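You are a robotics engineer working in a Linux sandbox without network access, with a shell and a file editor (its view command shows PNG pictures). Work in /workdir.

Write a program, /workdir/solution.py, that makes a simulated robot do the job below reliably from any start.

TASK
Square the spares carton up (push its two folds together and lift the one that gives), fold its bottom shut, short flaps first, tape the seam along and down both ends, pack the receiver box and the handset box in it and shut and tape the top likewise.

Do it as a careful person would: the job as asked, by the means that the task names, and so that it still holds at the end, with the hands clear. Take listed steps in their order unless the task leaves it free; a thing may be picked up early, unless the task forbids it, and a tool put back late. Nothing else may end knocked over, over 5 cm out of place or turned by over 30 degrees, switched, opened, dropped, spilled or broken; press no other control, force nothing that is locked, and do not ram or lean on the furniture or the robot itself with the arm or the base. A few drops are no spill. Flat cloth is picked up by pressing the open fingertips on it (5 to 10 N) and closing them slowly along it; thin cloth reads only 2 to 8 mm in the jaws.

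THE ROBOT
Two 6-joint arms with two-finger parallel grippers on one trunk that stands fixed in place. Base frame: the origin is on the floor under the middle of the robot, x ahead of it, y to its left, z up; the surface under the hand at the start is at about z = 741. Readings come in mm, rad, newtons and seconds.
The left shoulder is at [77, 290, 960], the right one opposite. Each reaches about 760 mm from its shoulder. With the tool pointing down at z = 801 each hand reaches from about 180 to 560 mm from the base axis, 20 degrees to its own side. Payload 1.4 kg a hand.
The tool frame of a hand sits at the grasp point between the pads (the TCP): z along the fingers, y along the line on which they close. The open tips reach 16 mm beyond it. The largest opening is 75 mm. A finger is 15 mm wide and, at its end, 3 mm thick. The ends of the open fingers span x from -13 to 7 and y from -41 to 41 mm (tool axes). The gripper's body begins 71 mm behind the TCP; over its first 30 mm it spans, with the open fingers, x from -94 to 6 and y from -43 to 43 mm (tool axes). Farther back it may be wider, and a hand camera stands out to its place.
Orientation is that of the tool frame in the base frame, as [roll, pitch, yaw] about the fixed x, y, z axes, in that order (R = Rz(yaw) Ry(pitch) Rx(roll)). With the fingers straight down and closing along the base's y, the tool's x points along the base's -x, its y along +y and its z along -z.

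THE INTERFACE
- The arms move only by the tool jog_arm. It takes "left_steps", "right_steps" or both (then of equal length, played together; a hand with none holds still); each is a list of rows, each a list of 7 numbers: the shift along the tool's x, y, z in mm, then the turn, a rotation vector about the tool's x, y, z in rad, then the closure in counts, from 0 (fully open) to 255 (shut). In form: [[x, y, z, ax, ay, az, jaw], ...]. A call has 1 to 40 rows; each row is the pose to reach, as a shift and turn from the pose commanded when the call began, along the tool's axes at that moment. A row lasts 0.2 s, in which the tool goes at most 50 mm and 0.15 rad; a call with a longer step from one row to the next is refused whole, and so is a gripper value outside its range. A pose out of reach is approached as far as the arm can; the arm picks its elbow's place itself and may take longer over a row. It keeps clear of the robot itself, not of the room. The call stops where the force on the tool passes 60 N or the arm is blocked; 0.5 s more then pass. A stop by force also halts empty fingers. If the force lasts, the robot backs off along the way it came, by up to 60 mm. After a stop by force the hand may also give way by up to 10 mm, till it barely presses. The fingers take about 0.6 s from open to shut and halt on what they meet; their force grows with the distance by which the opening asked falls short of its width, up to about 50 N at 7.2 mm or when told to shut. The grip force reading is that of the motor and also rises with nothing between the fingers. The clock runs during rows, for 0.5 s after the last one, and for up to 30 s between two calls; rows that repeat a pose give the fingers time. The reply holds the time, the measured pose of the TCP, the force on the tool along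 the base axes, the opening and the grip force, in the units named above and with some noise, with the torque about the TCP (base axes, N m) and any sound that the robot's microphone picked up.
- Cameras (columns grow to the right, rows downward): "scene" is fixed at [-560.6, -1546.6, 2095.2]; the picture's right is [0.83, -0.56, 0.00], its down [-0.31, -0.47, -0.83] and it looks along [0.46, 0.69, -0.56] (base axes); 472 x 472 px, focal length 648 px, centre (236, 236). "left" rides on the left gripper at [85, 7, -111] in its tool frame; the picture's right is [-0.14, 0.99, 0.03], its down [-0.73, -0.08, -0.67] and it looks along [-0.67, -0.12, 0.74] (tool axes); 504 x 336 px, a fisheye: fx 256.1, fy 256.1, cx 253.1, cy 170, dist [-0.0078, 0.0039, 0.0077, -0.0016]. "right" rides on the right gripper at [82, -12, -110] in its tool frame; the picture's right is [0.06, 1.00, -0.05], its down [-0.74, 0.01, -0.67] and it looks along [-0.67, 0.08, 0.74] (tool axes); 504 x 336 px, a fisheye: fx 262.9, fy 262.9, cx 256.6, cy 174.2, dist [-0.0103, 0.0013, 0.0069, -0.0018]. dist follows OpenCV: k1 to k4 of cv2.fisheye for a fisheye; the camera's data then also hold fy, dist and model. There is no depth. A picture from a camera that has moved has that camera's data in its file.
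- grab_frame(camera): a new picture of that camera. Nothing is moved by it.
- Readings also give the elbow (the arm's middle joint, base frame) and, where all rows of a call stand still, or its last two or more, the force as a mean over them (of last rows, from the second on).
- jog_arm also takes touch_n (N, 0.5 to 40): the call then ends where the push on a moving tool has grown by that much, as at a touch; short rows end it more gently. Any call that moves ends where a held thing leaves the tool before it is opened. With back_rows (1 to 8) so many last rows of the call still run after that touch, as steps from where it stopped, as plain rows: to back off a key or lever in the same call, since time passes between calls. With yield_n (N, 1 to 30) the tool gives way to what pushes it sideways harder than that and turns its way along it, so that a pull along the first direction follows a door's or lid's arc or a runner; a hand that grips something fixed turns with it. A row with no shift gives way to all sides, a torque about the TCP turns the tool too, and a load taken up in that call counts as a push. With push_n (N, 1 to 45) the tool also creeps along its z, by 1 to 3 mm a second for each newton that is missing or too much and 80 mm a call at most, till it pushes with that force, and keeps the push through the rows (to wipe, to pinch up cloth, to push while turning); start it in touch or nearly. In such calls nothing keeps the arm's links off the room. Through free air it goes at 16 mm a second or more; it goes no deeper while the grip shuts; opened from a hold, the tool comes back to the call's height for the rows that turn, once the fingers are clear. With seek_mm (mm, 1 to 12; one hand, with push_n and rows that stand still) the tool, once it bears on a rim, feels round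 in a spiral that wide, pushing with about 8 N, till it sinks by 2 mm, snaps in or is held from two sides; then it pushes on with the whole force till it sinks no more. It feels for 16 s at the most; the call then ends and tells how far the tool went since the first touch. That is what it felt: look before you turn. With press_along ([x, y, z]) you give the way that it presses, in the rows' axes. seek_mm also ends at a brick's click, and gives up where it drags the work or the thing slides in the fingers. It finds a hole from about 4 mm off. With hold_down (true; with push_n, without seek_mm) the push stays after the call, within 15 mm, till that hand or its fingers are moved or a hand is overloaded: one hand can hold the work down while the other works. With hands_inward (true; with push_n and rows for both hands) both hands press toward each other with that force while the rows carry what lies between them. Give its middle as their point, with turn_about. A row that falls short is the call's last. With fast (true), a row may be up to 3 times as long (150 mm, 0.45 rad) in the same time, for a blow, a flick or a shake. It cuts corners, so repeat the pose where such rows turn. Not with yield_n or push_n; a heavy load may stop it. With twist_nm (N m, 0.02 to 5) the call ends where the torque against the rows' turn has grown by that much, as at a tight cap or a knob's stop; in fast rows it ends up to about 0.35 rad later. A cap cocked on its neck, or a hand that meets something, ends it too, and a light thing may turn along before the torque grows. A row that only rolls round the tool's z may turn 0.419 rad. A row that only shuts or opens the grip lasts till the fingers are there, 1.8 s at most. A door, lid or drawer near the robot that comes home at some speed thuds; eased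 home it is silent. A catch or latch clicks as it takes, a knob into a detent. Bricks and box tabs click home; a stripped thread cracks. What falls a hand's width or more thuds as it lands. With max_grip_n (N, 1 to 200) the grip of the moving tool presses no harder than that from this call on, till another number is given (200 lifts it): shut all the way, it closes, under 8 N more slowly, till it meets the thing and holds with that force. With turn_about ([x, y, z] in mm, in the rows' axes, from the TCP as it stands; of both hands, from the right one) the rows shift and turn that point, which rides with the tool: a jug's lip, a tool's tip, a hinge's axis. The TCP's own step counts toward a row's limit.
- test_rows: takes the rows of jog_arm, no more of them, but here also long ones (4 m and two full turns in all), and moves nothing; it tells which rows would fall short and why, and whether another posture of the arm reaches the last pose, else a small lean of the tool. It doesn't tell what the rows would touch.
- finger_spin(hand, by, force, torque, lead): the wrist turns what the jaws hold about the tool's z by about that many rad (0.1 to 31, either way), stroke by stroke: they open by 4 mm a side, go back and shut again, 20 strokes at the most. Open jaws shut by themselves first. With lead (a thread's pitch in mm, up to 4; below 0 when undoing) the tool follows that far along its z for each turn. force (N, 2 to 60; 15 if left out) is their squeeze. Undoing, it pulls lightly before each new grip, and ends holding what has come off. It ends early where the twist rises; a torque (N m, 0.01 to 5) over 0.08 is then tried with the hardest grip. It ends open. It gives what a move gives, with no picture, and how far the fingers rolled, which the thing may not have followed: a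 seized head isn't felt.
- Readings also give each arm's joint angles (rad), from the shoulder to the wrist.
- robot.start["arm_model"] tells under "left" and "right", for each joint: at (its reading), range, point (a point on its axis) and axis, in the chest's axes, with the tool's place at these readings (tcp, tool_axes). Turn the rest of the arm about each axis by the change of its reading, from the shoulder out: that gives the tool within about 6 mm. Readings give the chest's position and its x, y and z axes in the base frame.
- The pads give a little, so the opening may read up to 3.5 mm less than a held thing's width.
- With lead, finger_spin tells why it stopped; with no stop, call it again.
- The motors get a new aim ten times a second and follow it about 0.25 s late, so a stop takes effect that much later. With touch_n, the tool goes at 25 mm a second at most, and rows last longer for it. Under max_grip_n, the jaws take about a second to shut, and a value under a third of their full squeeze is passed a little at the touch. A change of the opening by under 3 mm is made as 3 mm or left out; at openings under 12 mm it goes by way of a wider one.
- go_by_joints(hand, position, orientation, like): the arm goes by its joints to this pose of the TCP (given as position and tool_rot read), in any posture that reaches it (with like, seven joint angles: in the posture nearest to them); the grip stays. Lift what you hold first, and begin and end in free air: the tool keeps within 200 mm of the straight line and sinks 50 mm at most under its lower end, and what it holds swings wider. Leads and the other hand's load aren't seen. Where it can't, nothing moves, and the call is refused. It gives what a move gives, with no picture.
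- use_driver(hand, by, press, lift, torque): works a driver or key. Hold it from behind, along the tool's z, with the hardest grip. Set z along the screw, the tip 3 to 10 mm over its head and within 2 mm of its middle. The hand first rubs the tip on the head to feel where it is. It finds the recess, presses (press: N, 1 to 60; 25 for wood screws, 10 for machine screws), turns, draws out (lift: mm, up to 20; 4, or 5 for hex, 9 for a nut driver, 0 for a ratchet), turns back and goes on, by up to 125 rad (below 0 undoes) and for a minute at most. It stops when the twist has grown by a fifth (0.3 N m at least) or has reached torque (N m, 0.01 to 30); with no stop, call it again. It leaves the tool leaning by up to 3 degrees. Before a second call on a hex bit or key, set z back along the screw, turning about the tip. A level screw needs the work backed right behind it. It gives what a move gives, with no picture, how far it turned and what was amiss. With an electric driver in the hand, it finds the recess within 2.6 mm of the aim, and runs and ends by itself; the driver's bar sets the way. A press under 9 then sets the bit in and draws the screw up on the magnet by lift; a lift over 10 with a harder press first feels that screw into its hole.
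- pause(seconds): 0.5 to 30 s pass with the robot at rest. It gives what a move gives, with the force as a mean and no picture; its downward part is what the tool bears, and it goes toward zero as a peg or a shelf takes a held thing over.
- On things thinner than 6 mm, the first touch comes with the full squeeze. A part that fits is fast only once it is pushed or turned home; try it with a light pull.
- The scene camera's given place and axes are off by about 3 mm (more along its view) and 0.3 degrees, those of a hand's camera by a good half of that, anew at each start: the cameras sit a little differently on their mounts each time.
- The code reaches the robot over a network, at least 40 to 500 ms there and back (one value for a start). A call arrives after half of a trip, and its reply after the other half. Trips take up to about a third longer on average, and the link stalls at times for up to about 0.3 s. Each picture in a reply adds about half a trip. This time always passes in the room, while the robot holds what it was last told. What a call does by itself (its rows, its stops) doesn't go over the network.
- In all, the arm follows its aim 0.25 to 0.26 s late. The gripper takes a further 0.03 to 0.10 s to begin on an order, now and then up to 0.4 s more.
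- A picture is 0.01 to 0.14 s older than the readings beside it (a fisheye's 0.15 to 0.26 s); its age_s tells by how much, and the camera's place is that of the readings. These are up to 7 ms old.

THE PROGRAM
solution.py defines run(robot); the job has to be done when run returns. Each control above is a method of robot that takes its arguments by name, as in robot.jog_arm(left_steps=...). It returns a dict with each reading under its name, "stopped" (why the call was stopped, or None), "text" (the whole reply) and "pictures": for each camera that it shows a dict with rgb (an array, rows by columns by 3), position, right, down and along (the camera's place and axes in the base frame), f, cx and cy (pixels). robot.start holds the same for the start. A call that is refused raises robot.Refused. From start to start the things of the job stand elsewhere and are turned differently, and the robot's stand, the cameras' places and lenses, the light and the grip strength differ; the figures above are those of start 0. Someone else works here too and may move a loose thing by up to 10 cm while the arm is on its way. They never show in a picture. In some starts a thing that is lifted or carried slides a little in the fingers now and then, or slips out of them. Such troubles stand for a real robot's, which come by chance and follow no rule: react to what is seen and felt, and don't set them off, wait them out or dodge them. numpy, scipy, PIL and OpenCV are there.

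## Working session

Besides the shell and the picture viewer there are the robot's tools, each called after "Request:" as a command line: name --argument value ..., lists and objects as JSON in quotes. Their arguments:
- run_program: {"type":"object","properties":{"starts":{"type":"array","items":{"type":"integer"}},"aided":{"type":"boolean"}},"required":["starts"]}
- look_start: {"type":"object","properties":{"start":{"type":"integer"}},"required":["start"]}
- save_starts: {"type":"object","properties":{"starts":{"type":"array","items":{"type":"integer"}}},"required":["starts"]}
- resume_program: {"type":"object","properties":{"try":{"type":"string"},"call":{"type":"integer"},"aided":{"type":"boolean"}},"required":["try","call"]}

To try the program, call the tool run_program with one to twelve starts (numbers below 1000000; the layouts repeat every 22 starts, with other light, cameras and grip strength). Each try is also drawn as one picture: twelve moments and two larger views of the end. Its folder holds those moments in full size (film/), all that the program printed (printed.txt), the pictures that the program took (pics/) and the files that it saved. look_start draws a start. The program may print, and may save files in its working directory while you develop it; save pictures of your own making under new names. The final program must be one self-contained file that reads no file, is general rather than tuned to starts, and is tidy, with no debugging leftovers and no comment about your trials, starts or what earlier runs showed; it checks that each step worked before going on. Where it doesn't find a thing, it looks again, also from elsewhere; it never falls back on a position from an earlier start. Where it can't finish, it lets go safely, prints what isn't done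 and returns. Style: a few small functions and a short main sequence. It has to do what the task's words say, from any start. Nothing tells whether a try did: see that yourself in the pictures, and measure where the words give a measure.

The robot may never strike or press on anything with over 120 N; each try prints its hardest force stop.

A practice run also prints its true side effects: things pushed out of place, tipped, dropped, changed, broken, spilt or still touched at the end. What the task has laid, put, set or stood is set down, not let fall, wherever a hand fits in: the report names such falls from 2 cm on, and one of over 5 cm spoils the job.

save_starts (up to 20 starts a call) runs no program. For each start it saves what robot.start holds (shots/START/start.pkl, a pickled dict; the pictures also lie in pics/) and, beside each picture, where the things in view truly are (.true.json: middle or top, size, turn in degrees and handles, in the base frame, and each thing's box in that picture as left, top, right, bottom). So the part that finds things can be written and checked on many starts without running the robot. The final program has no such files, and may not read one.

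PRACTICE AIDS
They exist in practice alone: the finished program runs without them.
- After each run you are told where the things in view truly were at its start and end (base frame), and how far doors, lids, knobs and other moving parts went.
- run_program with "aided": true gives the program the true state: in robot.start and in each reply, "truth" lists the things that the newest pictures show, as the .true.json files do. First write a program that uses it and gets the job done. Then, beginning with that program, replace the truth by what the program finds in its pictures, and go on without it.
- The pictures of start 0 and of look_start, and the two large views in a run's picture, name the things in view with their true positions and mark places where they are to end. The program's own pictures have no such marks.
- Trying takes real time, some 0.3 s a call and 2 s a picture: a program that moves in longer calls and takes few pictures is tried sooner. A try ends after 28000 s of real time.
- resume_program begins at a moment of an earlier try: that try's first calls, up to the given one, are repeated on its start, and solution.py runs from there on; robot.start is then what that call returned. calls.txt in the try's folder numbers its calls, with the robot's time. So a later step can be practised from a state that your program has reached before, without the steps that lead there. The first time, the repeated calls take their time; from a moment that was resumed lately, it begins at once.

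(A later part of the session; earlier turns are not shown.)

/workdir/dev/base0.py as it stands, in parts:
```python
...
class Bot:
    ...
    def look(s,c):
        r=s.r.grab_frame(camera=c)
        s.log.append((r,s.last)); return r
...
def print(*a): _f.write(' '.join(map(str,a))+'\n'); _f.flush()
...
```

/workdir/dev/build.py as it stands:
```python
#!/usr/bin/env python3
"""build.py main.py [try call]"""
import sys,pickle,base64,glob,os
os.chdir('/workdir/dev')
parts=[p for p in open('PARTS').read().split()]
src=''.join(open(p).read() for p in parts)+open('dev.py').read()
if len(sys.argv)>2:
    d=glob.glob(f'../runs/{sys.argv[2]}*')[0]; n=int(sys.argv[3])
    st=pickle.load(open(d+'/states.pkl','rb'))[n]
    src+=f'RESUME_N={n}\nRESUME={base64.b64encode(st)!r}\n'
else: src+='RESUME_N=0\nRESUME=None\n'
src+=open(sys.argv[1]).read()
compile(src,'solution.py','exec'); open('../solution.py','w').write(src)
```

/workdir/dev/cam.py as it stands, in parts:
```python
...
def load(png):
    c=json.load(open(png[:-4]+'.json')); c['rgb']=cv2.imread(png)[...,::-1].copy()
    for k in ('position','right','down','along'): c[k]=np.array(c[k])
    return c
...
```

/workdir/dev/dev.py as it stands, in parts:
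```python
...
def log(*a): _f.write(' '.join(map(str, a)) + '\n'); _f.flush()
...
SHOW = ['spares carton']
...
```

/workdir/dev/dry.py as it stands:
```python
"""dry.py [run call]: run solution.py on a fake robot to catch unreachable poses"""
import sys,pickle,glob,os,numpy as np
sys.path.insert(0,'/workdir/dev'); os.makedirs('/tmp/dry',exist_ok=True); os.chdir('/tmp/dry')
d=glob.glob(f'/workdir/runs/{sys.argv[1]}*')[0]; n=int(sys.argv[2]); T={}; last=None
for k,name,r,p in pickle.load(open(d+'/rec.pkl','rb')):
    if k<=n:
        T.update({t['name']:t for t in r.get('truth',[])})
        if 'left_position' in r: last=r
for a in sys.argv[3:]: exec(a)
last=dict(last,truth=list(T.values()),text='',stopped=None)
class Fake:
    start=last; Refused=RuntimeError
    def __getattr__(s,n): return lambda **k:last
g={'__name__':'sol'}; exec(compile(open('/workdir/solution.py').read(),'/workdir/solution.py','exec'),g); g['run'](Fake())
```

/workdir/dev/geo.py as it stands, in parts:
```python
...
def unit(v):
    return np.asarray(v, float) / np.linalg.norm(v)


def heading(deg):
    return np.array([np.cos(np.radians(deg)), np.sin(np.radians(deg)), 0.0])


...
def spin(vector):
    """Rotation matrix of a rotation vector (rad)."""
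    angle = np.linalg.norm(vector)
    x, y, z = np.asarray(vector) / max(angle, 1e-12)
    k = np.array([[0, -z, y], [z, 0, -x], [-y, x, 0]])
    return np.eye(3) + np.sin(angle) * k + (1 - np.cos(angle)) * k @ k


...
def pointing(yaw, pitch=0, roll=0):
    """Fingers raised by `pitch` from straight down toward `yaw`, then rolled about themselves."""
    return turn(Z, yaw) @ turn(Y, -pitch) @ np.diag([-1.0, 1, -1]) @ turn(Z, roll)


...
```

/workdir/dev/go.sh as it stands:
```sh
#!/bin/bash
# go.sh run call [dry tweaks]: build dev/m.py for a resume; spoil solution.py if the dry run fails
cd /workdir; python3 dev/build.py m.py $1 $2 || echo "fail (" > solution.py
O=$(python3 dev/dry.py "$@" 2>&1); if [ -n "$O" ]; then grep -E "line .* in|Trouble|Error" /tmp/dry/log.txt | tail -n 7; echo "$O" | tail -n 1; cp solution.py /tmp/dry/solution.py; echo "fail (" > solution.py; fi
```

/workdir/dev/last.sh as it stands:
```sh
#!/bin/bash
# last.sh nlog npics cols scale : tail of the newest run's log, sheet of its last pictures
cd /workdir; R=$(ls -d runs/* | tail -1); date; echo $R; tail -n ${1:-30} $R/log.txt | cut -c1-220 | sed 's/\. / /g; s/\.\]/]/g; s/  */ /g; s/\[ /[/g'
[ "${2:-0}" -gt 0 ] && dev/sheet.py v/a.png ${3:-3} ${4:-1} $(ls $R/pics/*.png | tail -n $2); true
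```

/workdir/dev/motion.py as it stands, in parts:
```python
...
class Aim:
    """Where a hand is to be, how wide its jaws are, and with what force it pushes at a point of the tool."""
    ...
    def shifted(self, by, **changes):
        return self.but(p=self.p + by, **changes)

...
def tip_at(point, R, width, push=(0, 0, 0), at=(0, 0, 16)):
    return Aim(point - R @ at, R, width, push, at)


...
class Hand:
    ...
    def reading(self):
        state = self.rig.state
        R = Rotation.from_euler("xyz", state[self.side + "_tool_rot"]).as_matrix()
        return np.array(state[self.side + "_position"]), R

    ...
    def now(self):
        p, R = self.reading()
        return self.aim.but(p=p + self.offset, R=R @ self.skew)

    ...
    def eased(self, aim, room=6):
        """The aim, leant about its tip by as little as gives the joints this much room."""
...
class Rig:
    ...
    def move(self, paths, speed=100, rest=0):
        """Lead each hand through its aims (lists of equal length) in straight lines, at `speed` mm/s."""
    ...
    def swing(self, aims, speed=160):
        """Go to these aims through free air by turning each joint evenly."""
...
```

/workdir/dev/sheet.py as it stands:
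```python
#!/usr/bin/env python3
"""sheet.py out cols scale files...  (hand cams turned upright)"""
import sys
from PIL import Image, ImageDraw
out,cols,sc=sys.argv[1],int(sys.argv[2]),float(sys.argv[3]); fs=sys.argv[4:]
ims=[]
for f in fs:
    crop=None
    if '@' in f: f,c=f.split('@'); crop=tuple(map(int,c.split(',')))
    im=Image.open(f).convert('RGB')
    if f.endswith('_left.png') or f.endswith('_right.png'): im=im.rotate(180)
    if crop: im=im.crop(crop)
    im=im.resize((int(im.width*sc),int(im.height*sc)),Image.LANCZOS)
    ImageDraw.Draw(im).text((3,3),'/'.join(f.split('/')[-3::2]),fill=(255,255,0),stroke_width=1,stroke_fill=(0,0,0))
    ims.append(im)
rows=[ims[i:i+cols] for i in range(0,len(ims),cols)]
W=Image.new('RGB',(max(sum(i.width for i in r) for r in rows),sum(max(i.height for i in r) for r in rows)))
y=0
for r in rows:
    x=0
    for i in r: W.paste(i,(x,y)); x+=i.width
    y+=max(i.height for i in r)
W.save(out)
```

Request:
resume_program --try "045_start18" --call 140 --aided true

```text
start 18: the program ran to its end; ended at 336 s after 22 calls; force stops 0; side effects: sp handset on the floor; sp carton back bottom is still touched; sp carton front bottom is still touched; sp gun is still touched; sp handset was dropped, not set down; picture: runs/046_start18/film.png
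truly, at the start (base frame, mm): spares carton middle [400.0, -87.0, 737.0], turned -86.0 degrees; receiver box middle [541.0, 118.0, 754.0], turned 78.0 degrees; spares carton inside top [355.0, -90.0, 808.0], turned -86.0 degrees; handset box middle [370.0, 162.0, 751.0], turned 178.0 degrees; spares carton back wall middle [408.0, -227.0, 745.0], turned to 178.0 degrees (shut 90.0, open 0.0); spares carton back bottom flap middle [322.0, -232.0, 745.0], turned to 0.0 degrees (shut 90.0, open 0.0); spares carton front bottom flap middle [314.0, -93.0, 737.0], turned to 0.0 degrees (shut 90.0, open 0.0); spares carton left wall middle [398.0, -57.0, 743.0], turned to 2.0 degrees (shut 90.0, open 0.0); spares carton left bottom flap middle [316.0, -62.0, 743.0], turned to 0.0 degrees (shut 90.0, open 0.0); spares carton back top flap middle [494.0, -222.0, 745.0], turned to 0.0 degrees (shut 90.0, open 0.0); spares carton front top flap middle [486.0, -82.0, 737.0], turned to 0.0 degrees (shut 90.0, open 0.0); spares carton left top flap middle [480.0, -52.0, 743.0], turned to 0.0 degrees (shut 90.0, open 0.0); carton leaflet middle [798.0, -151.0, 868.0], turned -107.0 degrees
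truly, at the end (base frame, mm): spares carton middle [361.0, -36.0, 856.0], turned -78.0 degrees; receiver box middle [420.0, 471.0, 754.0], turned 1.0 degrees; spares carton inside top [432.0, -22.0, 901.0], turned -78.0 degrees; spares carton left bottom flap middle [418.0, 44.0, 900.0], turned to 94.4 degrees (shut 90.0, open 0.0); blue tape gun middle [448.0, -194.0, 982.0], turned -175.0 degrees; spares carton left wall middle [411.0, 79.0, 856.0], turned to 90.3 degrees (shut 90.0, open 0.0); spares carton back bottom flap middle [467.0, -13.0, 907.0], turned to 90.6 degrees (shut 90.0, open 0.0); spares carton front bottom flap middle [396.0, -29.0, 907.0], turned to 90.7 degrees (shut 90.0, open 0.0); spares carton back wall middle [502.0, -6.0, 856.0], turned to 89.7 degrees (shut 90.0, open 0.0); spares carton right bottom flap middle [445.0, -86.0, 900.0], turned to 95.7 degrees (shut 90.0, open 0.0); spares carton left top flap middle [411.0, 78.0, 774.0], turned to 1.3 degrees (shut 90.0, open 0.0); spares carton right wall middle [452.0, -121.0, 856.0], turned to 90.3 degrees (shut 90.0, open 0.0); spares carton back top flap middle [501.0, -6.0, 770.0], turned to 0.9 degrees (shut 90.0, open 0.0); spares carton front top flap middle [361.0, -36.0, 770.0], turned to 0.0 degrees (shut 90.0, open 0.0); spares carton right top flap middle [452.0, -121.0, 774.0], turned to -0.0 degrees (shut 90.0, open 0.0); carton leaflet middle [798.0, -151.0, 868.0], turned -107.0 degrees
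truly, parts that move: spares carton back wall turns from 90 (shut) to 0 (open) degrees: 178 at the start, 87.9 to 178 on the way, 89.7 at the end; spares carton back bottom flap turns from 90 (shut) to 0 (open) degrees: 0 at the start, 0 to 90.6 on the way, 90.6 at the end; spares carton front bottom flap turns from 90 (shut) to 0 (open) degrees: 0 at the start, 0 to 90.7 on the way, 90.7 at the end; spares carton left wall turns from 90 (shut) to 0 (open) degrees: 2 at the start, 2 to 92.1 on the way, 90.3 at the end; spares carton left bottom flap turns from 90 (shut) to 0 (open) degrees: 0 at the start, 0 to 94.4 on the way, 94.4 at the end; spares carton back top flap turns from 90 (shut) to 0 (open) degrees: 0 at the start, 0 to 0.9 on the way, 0.9 at the end; spares carton front top flap turns from 90 (shut) to 0 (open) degrees: 0 at the start, 0 to 1.9 on the way, 0 at the end; spares carton left top flap turns from 90 (shut) to 0 (open) degrees: 0 at the start, 0 to 1.3 on the way, 1.3 at the end
```

```bash
cd /workdir && dev/last.sh 50 8 3 1
```

```text
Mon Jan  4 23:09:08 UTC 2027
runs/046_start18
#141 grab scene
 bB=39 fB=52 lB=87 lW=90 rB=96 rW=90 spa[372, -37, 856]y-79t90
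#142 jog_ 301.9 L [431 35 989] e [-1.1 0.9 -3.4] [0 0 0] w72 f [-0.2 0.4 0.9] R [405 -367 935] e [-0 -0.1 -0.4] [-0 0 0] w75 f [-0 0.1 0.2]
 bB=39 fB=52 lB=87 lW=90 rB=96 rW=90 spa[372, -37, 856]y-79t90 blu[559, -539, 764]y61t0
#143 jog_ 306.1 L [431 35 909] e [-3.5 6.9 -1.1] [2 1 1] w36 f [0.3 -1.8 -16.8]
 bB=91 fB=91 lB=94 lW=90 rB=96 rW=90 spa[361, -36, 856]y-78t90 blu[559, -539, 764]y61t0
[[0.5 0.9 0.2]
 [0.9 -0.5 -0.1]
 [0 0.2 -1 ]]
#144 jog_ 311.6 R [550 -591 821] e [-0.6 1 1.6] [-0 0 0] w60 f [0.2 0.1 -0.4]
#145 jog_ 313.1 R [550 -591 761] e [1.3 -1.7 2.7] [-1 -0 -0] w60 f [-0.3 0.6 -0.2]
#146 jog_ 315.2 R [550 -591 761] e [1.3 -1 7.9] [0 -1 0] w22 f [0.7 -0.3 -2.1]
 bB=91 fB=91 lB=94 lW=90 rB=96 rW=90 spa[361, -36, 856]y-78t90 blu[555, -538, 768]y61t9
#147 jog_ 317.0 R [490 -591 861] e [-0.7 0.2 -3.4] [0 0 -0] w22 f [-0.5 -0 0.9]
 bB=91 fB=91 lB=94 lW=90 rB=96 rW=90 spa[361, -36, 856]y-78t90 blu[495, -537, 854]y62t8
#148 jog_ 322.5 R [480 -220 909] e [-0 0.8 1.1] [0 -0 0] w22 f [0.4 0.1 -0.4]
 bB=91 fB=91 lB=94 lW=90 rB=96 rW=90 spa[361, -36, 856]y-78t90 blu[493, -297, 1036]y124t86
#149 grab scene
#150 jog_ 324.4 R [467 -152 859] e [0.7 1.1 -1.5] [0 0 -0] w22 f [-1.9 -1.1 1.8]
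 bB=91 fB=91 lB=94 lW=90 rB=96 rW=90 spa[362, -36, 856]y-78t90 blu[481, -229, 983]y126t85
#151 grab right
 bB=91 fB=91 lB=94 lW=90 rB=96 rW=90 spa[362, -36, 856]y-78t90 blu[481, -229, 984]y126t86
#152 jog_ 326.7 R [464 -137 859] e [-2.2 14 2.6] [3 0 1] w22 f [-3.8 0.7 3.1]
 bB=91 fB=91 lB=94 lW=90 rB=96 rW=90 spa[362, -36, 856]y-78t90 blu[477, -209, 984]y122t86
#153 grab right
#154 jog_ 328.4 R [464 -137 889] e [-5.7 12.8 1 ] [2 1 1] w22 f [-1.6 1.9 1.3]
 bB=91 fB=91 lB=94 lW=90 rB=96 rW=90 spa[362, -36, 856]y-78t90 blu[475, -210, 1012]y125t85
#155 jog_ 329.7 R [464 -137 909] e [-5.2 13 1 ] [2 1 1] w22 f [-1.8 1.8 1.5]
 bB=91 fB=91 lB=94 lW=90 rB=96 rW=90 spa[362, -36, 856]y-78t90 blu[475, -210, 1032]y125t85
#156 grab right
#157 jog_ 332.4 R [462 -126 920] e [-35.2 -14.7 -41.4] [-3 8 0] w22 f [1.5 0.6 -2.3]
 bB=91 fB=91 lB=94 lW=90 rB=96 rW=90 spa[362, -36, 856]y-78t90 blu[457, -212, 1007]y160t77
#158 jog_ 334.0 R [455 -93 920] e [-37 -41 -61] [-8 9 -2] w22 f [-2.1 0.4 0.7]
 bB=91 fB=91 lB=94 lW=90 rB=96 rW=90 spa[362, -36, 856]y-78t90 blu[451, -196, 992]y179t75
#159 jog_ 335.5 R [448 -53 920] e [-32.4 -79.2 -72.5] [-14 9 -4] w22 f [-0.8 4.5 -1.1]
 bB=91 fB=91 lB=94 lW=90 rB=96 rW=90 spa[361, -36, 856]y-78t90 blu[448, -194, 982]y-175t74
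#160 grab right
#161 grab left
#162 grab scene
```

View /workdir/v/a.png

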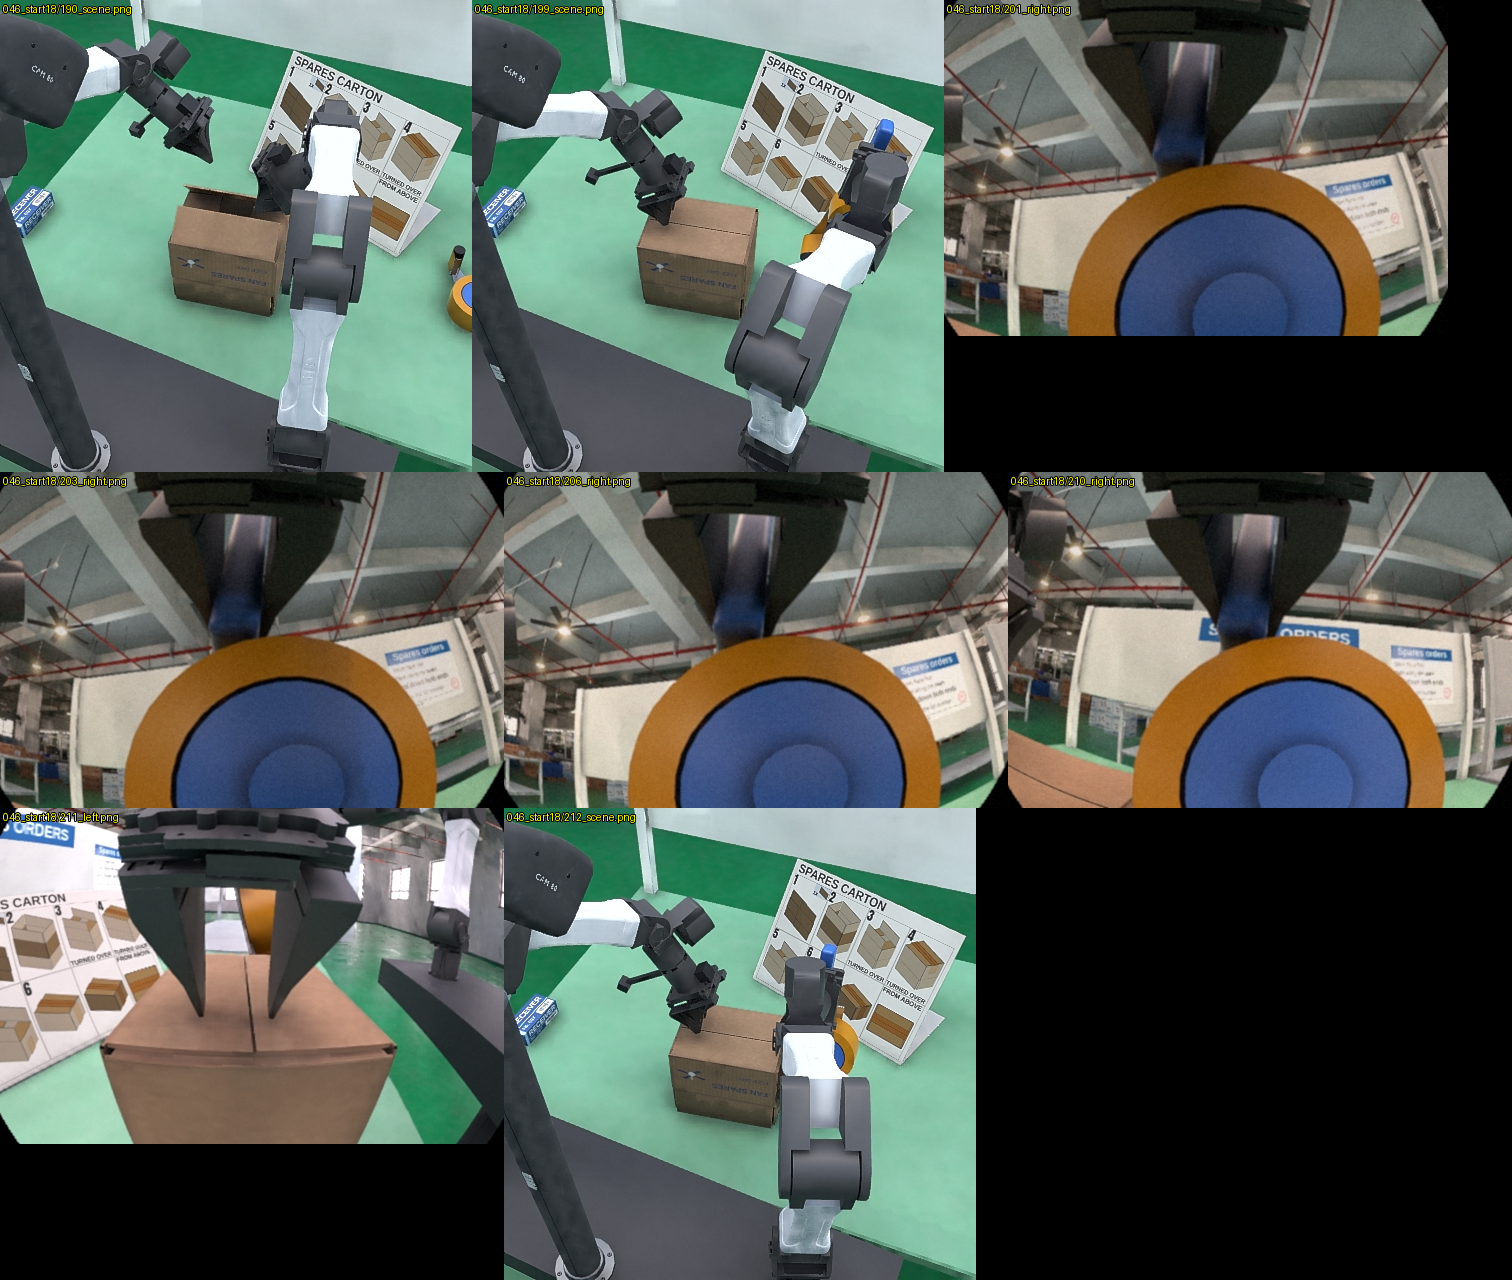

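```bash
cd /workdir && cat > /tmp/a.py <<'E'
import pickle,sys,numpy as np
sys.path.insert(0,'/workdir/dev')
from geo import *
np.set_printoptions(precision=1,suppress=True,linewidth=200)
rec=pickle.load(open('runs/046_start18/rec.pkl','rb'))
for n,name,r,p in rec:
    g=[t for t in r.get('truth',[]) if 'gun' in t['name'] or 'tape' in t['name']]
    if n in (145,152): print(g)
    if g and 'right_position' in r and n>=146:
        R=Rotation.from_euler('xyz',r['right_tool_rot']).as_matrix(); P=np.array(r['right_position'])
        print(n,R.T@(np.array(g[0]['centre'])-P))
print([r['text'] for n,_,r,p in rec if n==158][0])
E
python3 /tmp/a.py; cat dev/camerr.py | head -50
```

```text
[{'name': 'blue tape gun', 'centre': [559.0, -539.0, 764.0], 'size': [307.0, 125.0, 58.0], 'yaw': 61.0, 'tilt': 0, 'foot_top_z': [735.0, 793.0], 'handles': [[528.0, -629.0, 764.0]]}]
146 [ 49.4 -22.1  -1.9]
147 [ 50.1 -20.8   1.1]
148 [ 54.6 -21.3  -0.5]
150 [ 54.6 -22.3   0.1]
[{'name': 'blue tape gun', 'centre': [477.0, -209.0, 984.0], 'size': [307.0, 125.0, 58.0], 'yaw': 122.0, 'tilt': 86, 'foot_top_z': [819.0, 1148.0], 'handles': [[485.0, -210.0, 1079.0]]}]
152 [ 53.8 -24.8  -0.4]
154 [ 54.3 -25.3  -0.4]
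155 [ 54.3 -25.4  -0.8]
157 [ 53.3 -22.4  -0.6]
158 [ 53.2 -23.6  -0. ]
159 [ 52.7 -25.3   1. ]
time: 334.0
left_position: [425.2, 49.0, 921.8]
left_tool_rot: [-3.133, 0.55, 1.784]
left_contact_force: [-2.2, 1.6, 19.3]
left_moment: [-0.01, 0.1, -0.07]
left_grip_width: 35.8
left_finger_force: 3.0
left_joint angles: [0.517, 0.445, 0.0, 1.538, 0.778, 1.164, -0.766]
left_elbow: [175.9, 233.9, 1198.2]
right_position: [462.3, -174.0, 1044.7]
right_tool_rot: [2.905, 1.293, 3.053]
right_contact_force: [-1.3, -2.8, -4.2]
right_moment: [-0.17, -0.16, 0.08]
right_grip_width: 21.8
right_finger_force: 55.3
right_joint angles: [0.372, -0.229, 0.0, 2.302, -0.227, 1.777, 0.126]
right_elbow: [22.9, -314.1, 1216.9]
right joints allow a turn about the tool's z of: [1.92, -2.094]
chest position: [-0.1, -0.1, 959.9]
chest axes: [[1.0, 0.0, 0.0002], [0.0, 1.0, 0.0001], [-0.0002, -0.0001, 1.0]]
from cam import *
from scipy.spatial.transform import Rotation as Rot
from scipy.optimize import least_squares
import itertools
np.set_printoptions(precision=1,suppress=True,linewidth=200)
S=np.array(list(itertools.product((-.5,.5),repeat=3)))
def corners(t,T):
    Rz=lambda a:Rot.from_euler('z',a,degrees=True).as_matrix()
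    if t['name'] in('receiver box','handset box','blue tape gun'): return np.array(t['centre'])+(S*t['size'])@Rz(t['yaw']).T
    if 'flap' in t['name']:
        a=np.degrees(np.arctan2(t['axis'][1],t['axis'][0])); L=128 if ('left' in t['name'] or 'right' in t['name']) else 194
        return np.array(t['centre'])+(S*[L,70,3.5])@Rz(a).T
def fit(c,things):
    obs=[(corners(t,things),t['box']) for t in things if 'box' in t and t['name'] in('receiver box','handset box','spares carton left bottom flap','spares carton back bottom flap')]
    def res(x):
        R=Rot.from_rotvec(np.radians(x[:3])).as_matrix(); d=dict(c); d['position']=c['position']+x[3:]
        for k in('right','down','along'): d[k]=R@c[k]
        o=[]
        for P,b in obs:
            uv=project(d,P); o+=list(np.r_[uv.min(0),uv.max(0)]-b)
        return np.r_[o,x[3:]/10]
    r=least_squares(res,np.zeros(6),loss='cauchy',f_scale=1.5)
    return r.x,np.median(abs(r.fun)),len(obs)
if __name__=='__main__':
  for i in list(range(22)):
    s=start(i); o=[]
    for h in('left','right'):
        th=json.load(open(f'../shots/{i}/pics/000_{h}.true.json'))['things']
        x,e,n=fit(s['pictures'][h],th); o+=[h,x,'%.1f'%e,n]
    print(i,*o)
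```

View /workdir/runs/046_start18/film.png

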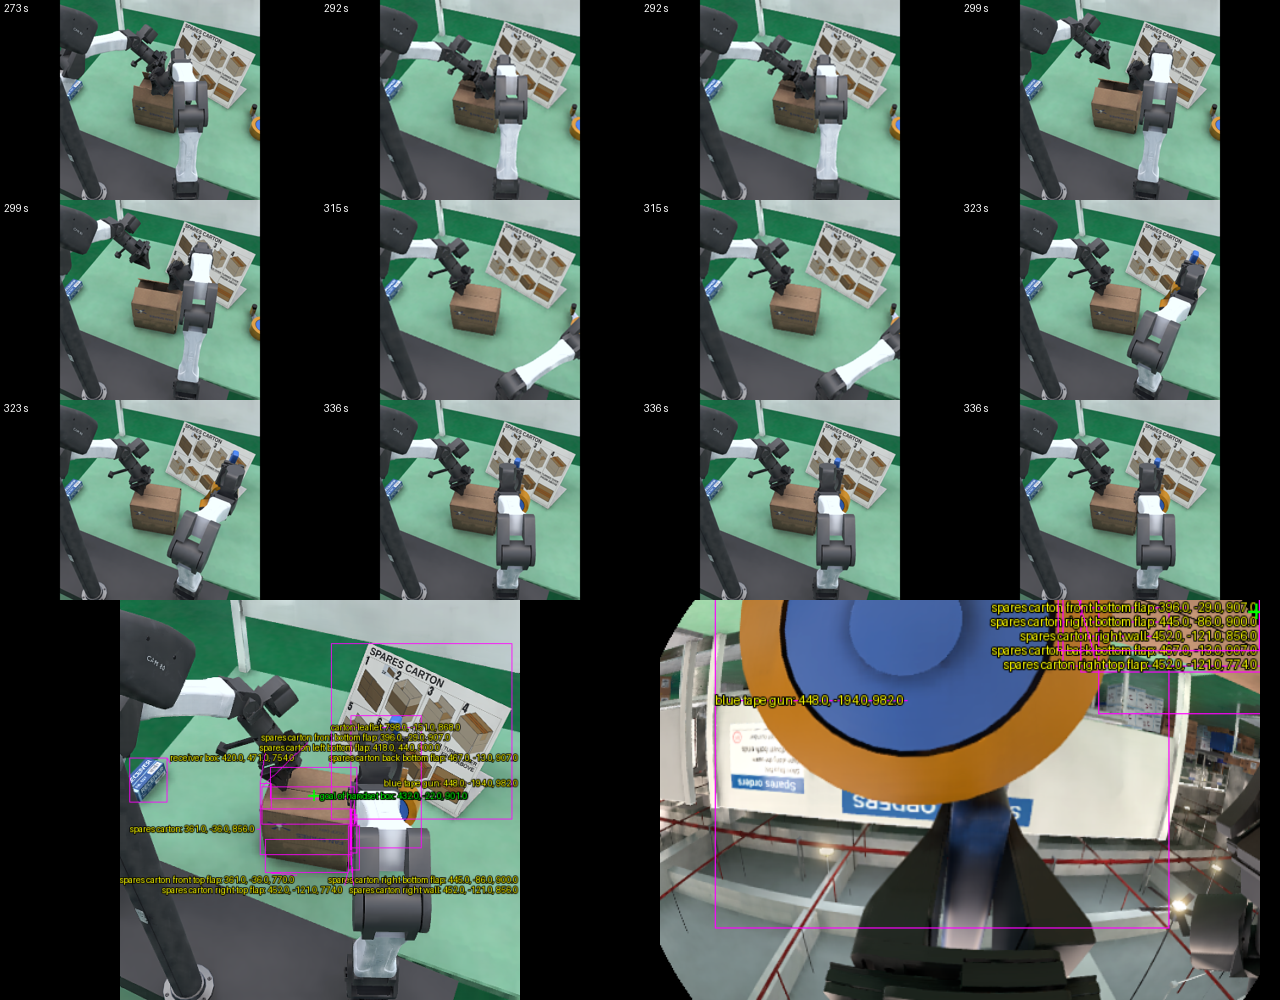

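```bash
cd /workdir && cat > dev/gun0.py <<'E'
def gunR(d,n):
    d=heading(d); n=np.radians(n); gx=-Z*np.cos(n)+d*np.sin(n); gz=np.cross(Z,d); return np.c_[gx,np.cross(gz,gx),gz]
GR=np.array([-192,34,-3.]); GG=pointing(180,-5)
def gun(p,d,n,f=(0,0,0)): return tip_at(p,gunR(d,n)@GG,0,f,GG.T@-GR)
def true_roller(rig):
    t=rig.robot.T['blue tape gun']; c=np.array(t['centre']); h=np.array(t['handles'][0])-c
    G=rig.right.now().R@GG.T; a=unit(G@[-94,-17,0]); G=spin(np.cross(a,unit(h)))@G
    return c+G@[142,-51,0]
E
echo "geo.py motion.py x1.py gun0.py" > dev/PARTS
cat > dev/m.py <<'E'
SHOW.append('blue tape gun')
def main(rig):
    L,Rh=rig.left,rig.right; look=lambda c='scene':rig.robot.grab_frame(camera=c)
    c=np.array([431.5,-21,909.]); a=-78; u=heading(a); v=heading(a+90); d=a+180
    Rh.offset=np.array([-10,-12,-9.]); Rh.aim=Rh.aim.shifted(Rh.offset)
    def go(way,**k):
        rig.move({Rh:way},40,**k); r=true_roller(rig)-c; log('   roller uvz',np.array([r@u,r@v,r[2]]))
    go(gun(c+115*u+5*Z,d,10,-2*u)); look('left')
    go([gun(c+112*u+18*Z,d,10),gun(c+95*u+16*Z,d,10)]); look('left')
    go(gun(c+90*u+11*Z,d,10,-6*Z)); look('left')
    go(gun(c+60*u+11*Z,d,10,-6*Z))
    go(gun(c+20*u+11*Z,d,10,-6*Z)); look('left'); look('right'); look()
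    go(gun(c+20*u+60*Z,d,10)); look('left'); look('right'); look()
E
dev/go.sh 046 155
```

```text
(no output)
```

Request:
resume_program --try "046_start18" --call 155 --aided true

```text
start 18: the program ran to its end; ended at 344 s after 15 calls; force stops 0; side effects: sp handset on the floor; sp carton back bottom is still touched; sp carton front bottom is still touched; sp gun is still touched; sp handset was dropped, not set down; picture: runs/047_start18/film.png
truly, at the start (base frame, mm): spares carton middle [400.0, -87.0, 737.0], turned -86.0 degrees; receiver box middle [541.0, 118.0, 754.0], turned 78.0 degrees; spares carton inside top [355.0, -90.0, 808.0], turned -86.0 degrees; handset box middle [370.0, 162.0, 751.0], turned 178.0 degrees; spares carton back wall middle [408.0, -227.0, 745.0], turned to 178.0 degrees (shut 90.0, open 0.0); spares carton back bottom flap middle [322.0, -232.0, 745.0], turned to 0.0 degrees (shut 90.0, open 0.0); spares carton front bottom flap middle [314.0, -93.0, 737.0], turned to 0.0 degrees (shut 90.0, open 0.0); spares carton left wall middle [398.0, -57.0, 743.0], turned to 2.0 degrees (shut 90.0, open 0.0); spares carton left bottom flap middle [316.0, -62.0, 743.0], turned to 0.0 degrees (shut 90.0, open 0.0); spares carton back top flap middle [494.0, -222.0, 745.0], turned to 0.0 degrees (shut 90.0, open 0.0); spares carton front top flap middle [486.0, -82.0, 737.0], turned to 0.0 degrees (shut 90.0, open 0.0); spares carton left top flap middle [480.0, -52.0, 743.0], turned to 0.0 degrees (shut 90.0, open 0.0); carton leaflet middle [798.0, -151.0, 868.0], turned -107.0 degrees
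truly, at the end (base frame, mm): spares carton middle [362.0, -36.0, 856.0], turned -78.0 degrees; receiver box middle [420.0, 471.0, 754.0], turned 1.0 degrees; spares carton inside top [432.0, -22.0, 901.0], turned -78.0 degrees; spares carton left bottom flap middle [418.0, 44.0, 900.0], turned to 94.7 degrees (shut 90.0, open 0.0); blue tape gun middle [460.0, -108.0, 1100.0], turned 135.0 degrees; spares carton left wall middle [411.0, 78.0, 856.0], turned to 90.3 degrees (shut 90.0, open 0.0); spares carton back bottom flap middle [467.0, -13.0, 907.0], turned to 90.6 degrees (shut 90.0, open 0.0); spares carton front bottom flap middle [396.0, -29.0, 907.0], turned to 90.7 degrees (shut 90.0, open 0.0); spares carton back wall middle [502.0, -6.0, 856.0], turned to 89.7 degrees (shut 90.0, open 0.0); spares carton left top flap middle [411.0, 78.0, 774.0], turned to 1.3 degrees (shut 90.0, open 0.0); spares carton back top flap middle [501.0, -6.0, 770.0], turned to 0.9 degrees (shut 90.0, open 0.0); spares carton right wall middle [453.0, -121.0, 856.0], turned to 90.3 degrees (shut 90.0, open 0.0); spares carton front top flap middle [362.0, -36.0, 770.0], turned to -0.0 degrees (shut 90.0, open 0.0); spares carton right top flap middle [453.0, -121.0, 774.0], turned to -0.0 degrees (shut 90.0, open 0.0); carton leaflet middle [798.0, -151.0, 868.0], turned -107.0 degrees
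truly, parts that move: spares carton back wall turns from 90 (shut) to 0 (open) degrees: 178 at the start, 89.6 to 178 on the way, 89.7 at the end; spares carton back bottom flap turns from 90 (shut) to 0 (open) degrees: 0 at the start, 0 to 90.7 on the way, 90.6 at the end; spares carton front bottom flap turns from 90 (shut) to 0 (open) degrees: 0 at the start, 0 to 90.7 on the way, 90.7 at the end; spares carton left wall turns from 90 (shut) to 0 (open) degrees: 2 at the start, 2 to 90.4 on the way, 90.3 at the end; spares carton left bottom flap turns from 90 (shut) to 0 (open) degrees: 0 at the start, 0 to 94.7 on the way, 94.7 at the end; spares carton back top flap turns from 90 (shut) to 0 (open) degrees: 0 at the start, 0 to 0.9 on the way, 0.9 at the end; spares carton front top flap turns from 90 (shut) to 0 (open) degrees: 0 at the start, 0 to 1.2 on the way, -0 at the end; spares carton left top flap turns from 90 (shut) to 0 (open) degrees: 0 at the start, 0 to 1.3 on the way, 1.3 at the end
```

```bash
cd /workdir && dev/last.sh 50 9 3 1
```

```text
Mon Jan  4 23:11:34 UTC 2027
runs/047_start18
#156 jog_ 330.7 R [455 -133 914] e [-6.2 16.2 3.6] [2 1 1] w22 f [-0.6 0.3 0.6]
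 bB=91 fB=91 lB=94 lW=90 rB=96 rW=90 spa[362, -36, 856]y-78t90 blu[477, -189, 1049]y125t85
 roller uvz [94.8 -2.5 12 ]
#157 grab left
#158 jog_ 332.8 R [451 -114 925] e [-0.4 1.1 -1.7] [0 0 -0] w22 f [-0.9 -0.5 1 ]
 bB=91 fB=91 lB=94 lW=90 rB=96 rW=90 spa[362, -36, 856]y-78t90 blu[476, -180, 1058]y129t85
 roller uvz [92.7 -0.1 16.8]
#159 grab left
#160 jog_ 335.5 R [450 -109 920] e [-0.9 -2.3 -4.8] [-0 1 -0] w22 f [-0.9 -0.4 -4.9] TEXT heard: rip
 bB=91 fB=91 lB=95 lW=90 rB=96 rW=90 spa[362, -36, 856]y-78t90 blu[476, -177, 1053]y130t85
 roller uvz [89.8 0.8 11.8]
#161 grab left
#162 jog_ 337.3 R [444 -80 920] e [1.4 -4.9 -4.1] [-1 0 -1] w22 f [-1.1 -0.3 -4.8] TEXT heard: rip
 bB=91 fB=91 lB=95 lW=90 rB=96 rW=90 spa[362, -36, 856]y-78t90 blu[471, -151, 1053]y130t85
 roller uvz [64.7 1.7 11.1]
#163 jog_ 339.0 R [436 -41 920] e [2.1 -6.1 -4.1] [-1 0 -1] w22 f [-1.2 0 -4.9] TEXT heard: rip
 bB=91 fB=91 lB=95 lW=90 rB=96 rW=90 spa[362, -36, 856]y-78t90 blu[463, -112, 1054]y131t86
 roller uvz [26.5 3.4 11.1]
#164 grab left
#165 grab right
#166 grab scene
 bB=91 fB=91 lB=95 lW=90 rW=90 spa[362, -36, 856]y-78t90 blu[463, -112, 1054]y131t86
#167 jog_ 343.3 R [436 -41 969] e [-1.7 -1.5 -3.6] [-0 1 -0] w22 f [-0.3 -0.1 0.6]
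 bB=91 fB=91 lB=95 lW=90 rW=90 spa[362, -36, 856]y-78t90 blu[460, -108, 1100]y135t85
 roller uvz [20.1 -2.1 58.4]
#168 grab left
 bB=91 fB=91 lB=95 lW=90 spa[362, -36, 856]y-78t90 blu[460, -108, 1100]y135t85
#169 grab right
#170 grab scene
 bB=91 fB=91 lB=95 lW=90 rW=90 spa[362, -36, 856]y-78t90 blu[460, -108, 1100]y135t85
```

View /workdir/v/a.png

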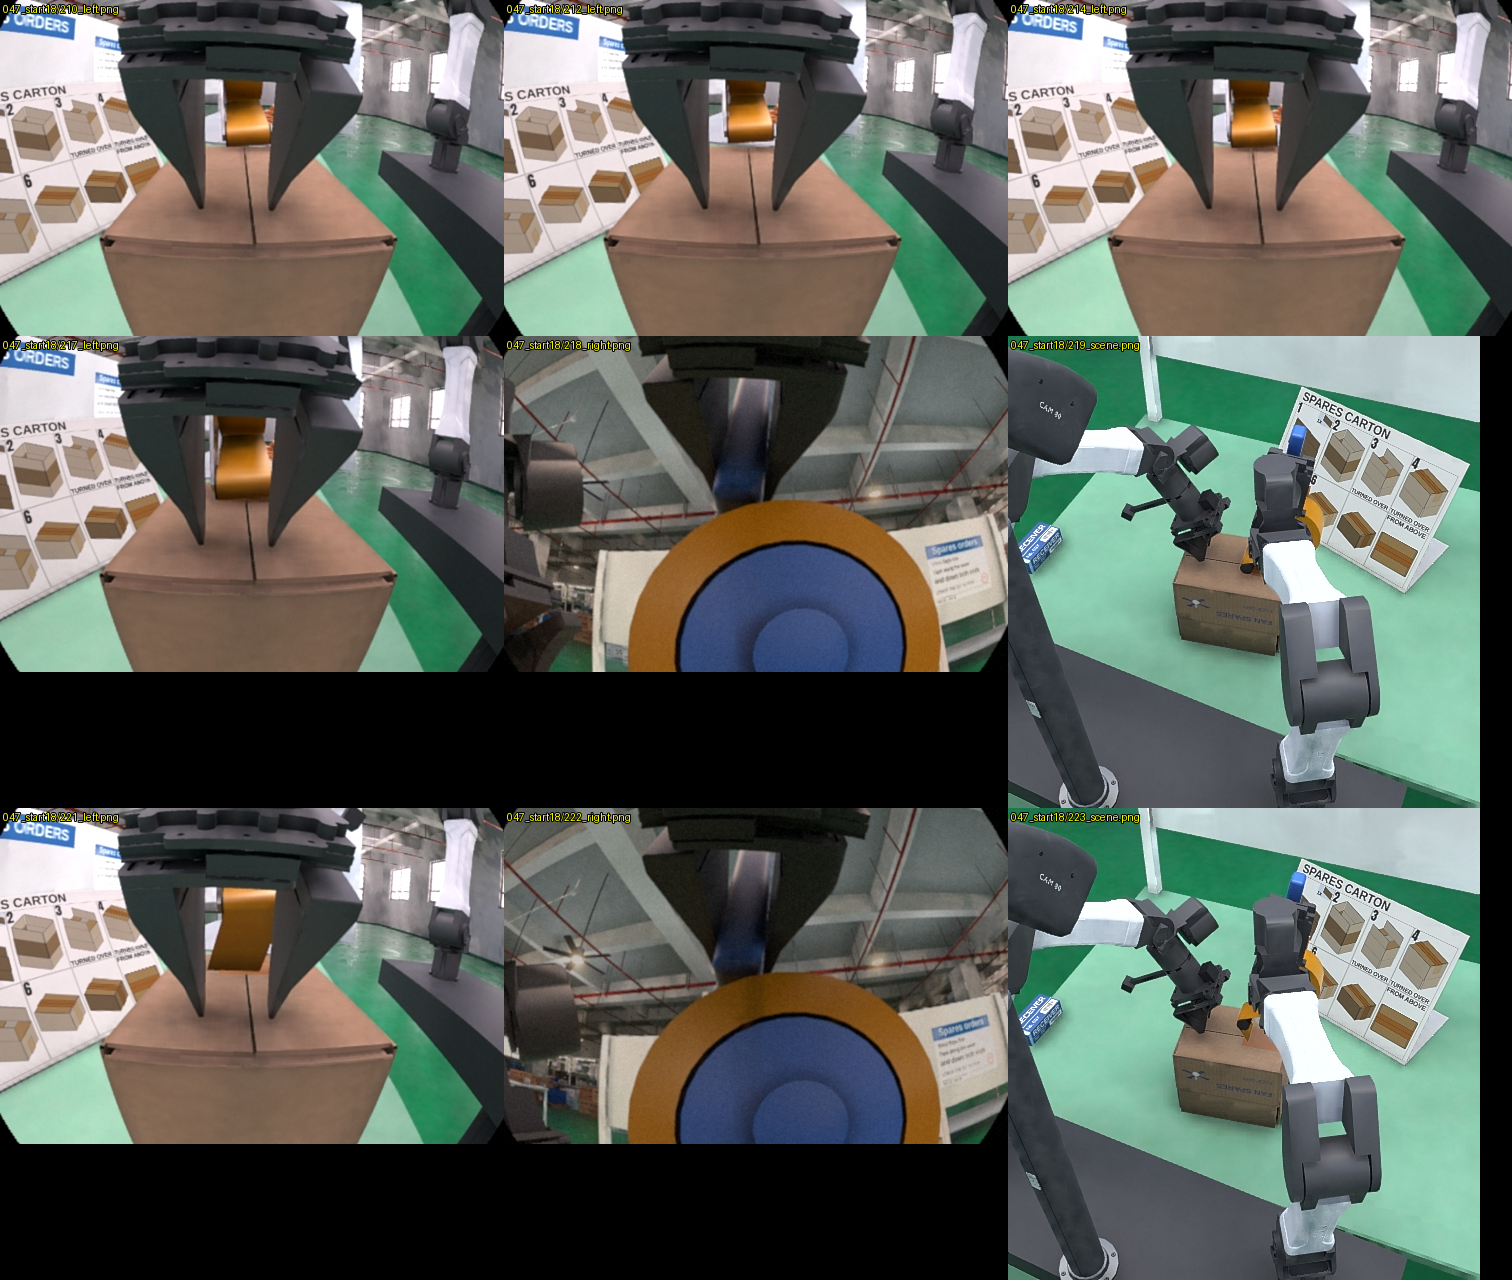

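```bash
cd /workdir
cat > dev/m.py <<'E'
SHOW.append('blue tape gun')
def main(rig):
    L,Rh=rig.left,rig.right; look=lambda c='scene':rig.robot.grab_frame(camera=c)
    c=np.array([431.5,-21,909.]); a=-78; u=heading(a); v=heading(a+90); d=a+180
    def go(way,**k):
        rig.move({Rh:way},40,**k); r=true_roller(rig)-c; log('   roller uvz',np.array([r@u,r@v,r[2]]))
    rig.move({L:L.aim.shifted(30*Z,push=0*Z)},40); rig.move({L:L.aim.shifted(30*Z-60*u,width=75)}); look('left')
    for n in (20,30,40,50):
        go(gun(c+20*u+60*Z,d,n))
    look('left')
    go(gun(c-20*u+40*Z,d,20)); look('left')
    for n in (30,40,50,60):
        go(gun(c-20*u+40*Z,d,n))
    look('left'); look()
E
dev/go.sh 047 170
```

```text
(no output)
```

```bash
cd /workdir && cat > dev/m.py <<'E'
SHOW.append('blue tape gun')
def main(rig):
    L,Rh=rig.left,rig.right; look=lambda c='scene':rig.robot.grab_frame(camera=c)
    c=np.array([431.5,-21,909.]); a=-78; u=heading(a); v=heading(a+90); d=a+180
    def go(way,**k):
        rig.move({Rh:way},40,**k); r=true_roller(rig)-c; log('   roller uvz',np.array([r@u,r@v,r[2]]))
    rig.move({L:L.aim.shifted(30*Z,push=0*Z)},40); rig.move({L:L.aim.shifted(20*Z-100*u,width=75)}); look('left')
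    rig.swing({L:L.eased(Aim([480,250,930],pointing(-90,50),75))}); look('left')
    go(gun(c-40*u+11*Z,d,10,-5*Z))
    go(gun(c-92*u+11*Z,d,0,-5*Z));look('left')
    go(gun(c-100*u+11*Z,d,-10))
    go(gun(c-150*u+11*Z,d,-10));look('left')
    go(gun(c-150*u-10*Z,d,-10))
    go(gun(c-150*u-30*Z,d,-10));look('left');look()
    for n in (0,10,20):
        go(gun(c-150*u-30*Z,d,n))
    look('left'); look()
    go(gun(c-170*u+30*Z,d,20))
    look('left')
E
dev/go.sh 047 163
```

```text
(no output)
```

Request:
resume_program --try "047_start18" --call 163 --aided true

```text
start 18: the program ran to its end; ended at 368 s after 22 calls; force stops 0; side effects: sp handset on the floor; sp gun is still touched; sp handset was dropped, not set down; picture: runs/048_start18/film.png
truly, at the start (base frame, mm): spares carton middle [400.0, -87.0, 737.0], turned -86.0 degrees; receiver box middle [541.0, 118.0, 754.0], turned 78.0 degrees; spares carton inside top [355.0, -90.0, 808.0], turned -86.0 degrees; handset box middle [370.0, 162.0, 751.0], turned 178.0 degrees; spares carton back wall middle [408.0, -227.0, 745.0], turned to 178.0 degrees (shut 90.0, open 0.0); spares carton back bottom flap middle [322.0, -232.0, 745.0], turned to 0.0 degrees (shut 90.0, open 0.0); spares carton front bottom flap middle [314.0, -93.0, 737.0], turned to 0.0 degrees (shut 90.0, open 0.0); spares carton left wall middle [398.0, -57.0, 743.0], turned to 2.0 degrees (shut 90.0, open 0.0); spares carton left bottom flap middle [316.0, -62.0, 743.0], turned to 0.0 degrees (shut 90.0, open 0.0); spares carton back top flap middle [494.0, -222.0, 745.0], turned to 0.0 degrees (shut 90.0, open 0.0); spares carton front top flap middle [486.0, -82.0, 737.0], turned to 0.0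 degrees (shut 90.0, open 0.0); spares carton left top flap middle [480.0, -52.0, 743.0], turned to 0.0 degrees (shut 90.0, open 0.0); carton leaflet middle [798.0, -151.0, 868.0], turned -107.0 degrees
truly, at the end (base frame, mm): spares carton middle [360.0, -35.0, 856.0], turned -77.0 degrees; receiver box middle [420.0, 471.0, 754.0], turned 1.0 degrees; blue tape gun middle [428.0, 56.0, 1053.0], turned 116.0 degrees; spares carton left bottom flap middle [415.0, 46.0, 901.0], turned to 93.6 degrees (shut 90.0, open 0.0); spares carton left wall middle [407.0, 80.0, 856.0], turned to 90.3 degrees (shut 90.0, open 0.0); spares carton back bottom flap middle [465.0, -10.0, 907.0], turned to 90.6 degrees (shut 90.0, open 0.0); spares carton front bottom flap middle [395.0, -27.0, 907.0], turned to 90.6 degrees (shut 90.0, open 0.0); spares carton left top flap middle [407.0, 80.0, 774.0], turned to 1.3 degrees (shut 90.0, open 0.0); spares carton back wall middle [500.0, -2.0, 856.0], turned to 89.7 degrees (shut 90.0, open 0.0); spares carton back top flap middle [499.0, -2.0, 770.0], turned to 0.6 degrees (shut 90.0, open 0.0); spares carton right wall middle [453.0, -118.0, 856.0], turned to 90.3 degrees (shut 90.0, open 0.0); spares carton front top flap middle [360.0, -35.0, 770.0], turned to 0.0 degrees (shut 90.0, open 0.0); spares carton right top flap middle [453.0, -118.0, 774.0], turned to -0.0 degrees (shut 90.0, open 0.0)
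truly, parts that move: spares carton back wall turns from 90 (shut) to 0 (open) degrees: 178 at the start, 89.7 to 178 on the way, 89.7 at the end; spares carton back bottom flap turns from 90 (shut) to 0 (open) degrees: 0 at the start, 0 to 90.7 on the way, 90.6 at the end; spares carton front bottom flap turns from 90 (shut) to 0 (open) degrees: 0 at the start, 0 to 90.7 on the way, 90.6 at the end; spares carton left wall turns from 90 (shut) to 0 (open) degrees: 2 at the start, 2 to 90.3 on the way, 90.3 at the end; spares carton left bottom flap turns from 90 (shut) to 0 (open) degrees: 0 at the start, 0 to 94.7 on the way, 93.6 at the end; spares carton back top flap turns from 90 (shut) to 0 (open) degrees: 0 at the start, 0 to 0.9 on the way, 0.6 at the end; spares carton front top flap turns from 90 (shut) to 0 (open) degrees: 0 at the start, 0 to 0 on the way, 0 at the end; spares carton left top flap turns from 90 (shut) to 0 (open) degrees: 0 at the start, 0 to 1.3 on the way, 1.3 at the end
```

```bash
cd /workdir && dev/last.sh 60 9 3 1
```

```text
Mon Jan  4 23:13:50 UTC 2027
runs/048_start18
#164 jog_ 342.5 L [431 35 939] e [-0.8 2.5 -2.4] [1 0 0] w35 f [-0.2 -0.5 0.5]
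 bB=91 fB=91 lB=94 lW=90 rB=96 rW=90 spa[360, -35, 856]y-77t90 blu[462, -110, 1054]y131t85
#165 jog_ 344.3 L [410 133 959] e [-0.2 0.9 -0.9] [0 0 0] w75 f [-0 0 0.2]
#166 grab left
#167 jog_ 346.4 L [480 238 920] e [-0.7 1.5 0.4] [0 0 0] w75 f [0.1 -0.4 -0.3]
 bB=91 fB=91 lB=94 lW=90 rB=96 rW=90 spa[360, -35, 856]y-77t90 blu[463, -110, 1054]y130t85
#168 grab left
#169 jog_ 348.9 R [423 18 920] e [1.4 -3.5 -2.9] [-1 0 -0] w22 f [-0.7 -0 -4.4] TEXT heard: rip
 bB=91 fB=91 lB=94 lW=90 rB=96 rW=90 spa[360, -35, 856]y-77t90 blu[452, -52, 1055]y131t86
 roller uvz [-32.7 5.3 11.2]
#170 jog_ 351.8 R [412 69 920] e [-0 -7.1 -4.3] [-1 0 -0] w22 f [-0.3 0.4 -4.8] TEXT heard: rip, rip
 bB=91 fB=91 lB=94 lW=90 rB=96 rW=90 spa[360, -35, 856]y-77t90 blu[436, 22, 1065]y-124t86
 roller uvz [-82.6 4 11.2]
#171 grab left
#172 jog_ 354.3 R [411 77 920] e [-1.9 -1.3 -2.5] [-0 0 0] w22 f [0.5 0 0.2]
 bB=91 fB=91 lB=94 lW=90 rB=96 rW=90 spa[360, -35, 856]y-77t90 blu[428, 60, 1071]y-94t86
 roller uvz [-97.5 4.6 12.4]
#173 jog_ 356.3 R [400 126 920] e [-1.5 -0.5 -2.4] [-0 0 0] w22 f [0 -0 0.2]
 bB=91 fB=91 lB=94 lW=90 rB=96 rW=90 spa[360, -35, 856]y-77t90 blu[418, 109, 1071]y-93t86
 roller uvz [-146.1 5 12.2]
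#174 grab left
#175 jog_ 357.8 R [400 126 899] e [-1.5 -0.9 -1.2] [-0 0 0] w22 f [0.4 0.1 -0 ]
 bB=91 fB=91 lB=94 lW=90 rB=96 rW=90 spa[360, -35, 856]y-77t90 blu[418, 109, 1051]y-93t86
 roller uvz [-145.8 6.4 -7.9]
#176 jog_ 359.1 R [400 126 879] e [-1.4 0.4 -0.8] [-0 0 0] w22 f [0.4 0 -0 ]
 bB=91 fB=91 lB=94 lW=90 rB=96 rW=90 spa[360, -35, 856]y-77t90 blu[418, 110, 1032]y-93t86
 roller uvz [-148.5 5.4 -26.6]
#177 grab left
#178 grab scene
#179 jog_ 361.4 R [400 126 879] e [-1.2 0.7 -4.6] [-0 0 0] w22 f [-0.6 -0.4 0.9]
 bB=91 fB=91 lB=94 lW=90 rB=96 rW=90 spa[360, -35, 856]y-77t90 blu[422, 86, 1020]y-128t86
 roller uvz [-149.3 4.4 -33.5]
#180 jog_ 363.2 R [400 126 879] e [0.3 4.2 1.4] [0 -0 0] w22 f [-0.3 -0.3 0.2]
 bB=91 fB=91 lB=94 lW=90 rB=96 rW=90 spa[360, -35, 856]y-77t90 blu[427, 63, 1013]y129t86
 roller uvz [-151.8 4.1 -30 ]
#181 jog_ 365.1 R [400 126 879] e [2.9 10.3 13.7] [2 -1 0] w22 f [-0.1 -0 -1 ]
 bB=91 fB=91 lB=94 lW=90 rB=96 rW=90 spa[360, -35, 856]y-77t90 blu[432, 44, 1007]y110t88
 roller uvz [-157.5 7.5 -19.8]
#182 grab left
#183 grab scene
#184 jog_ 367.8 R [396 145 939] e [-0.6 0.1 -4 ] [-0 0 0] w22 f [-0.7 -0.6 0.7]
 bB=91 fB=91 lB=94 lW=90 rB=96 rW=90 spa[360, -35, 856]y-77t90 blu[428, 56, 1053]y116t86
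 roller uvz [-165.7 2.9 23.1]
#185 grab left
```

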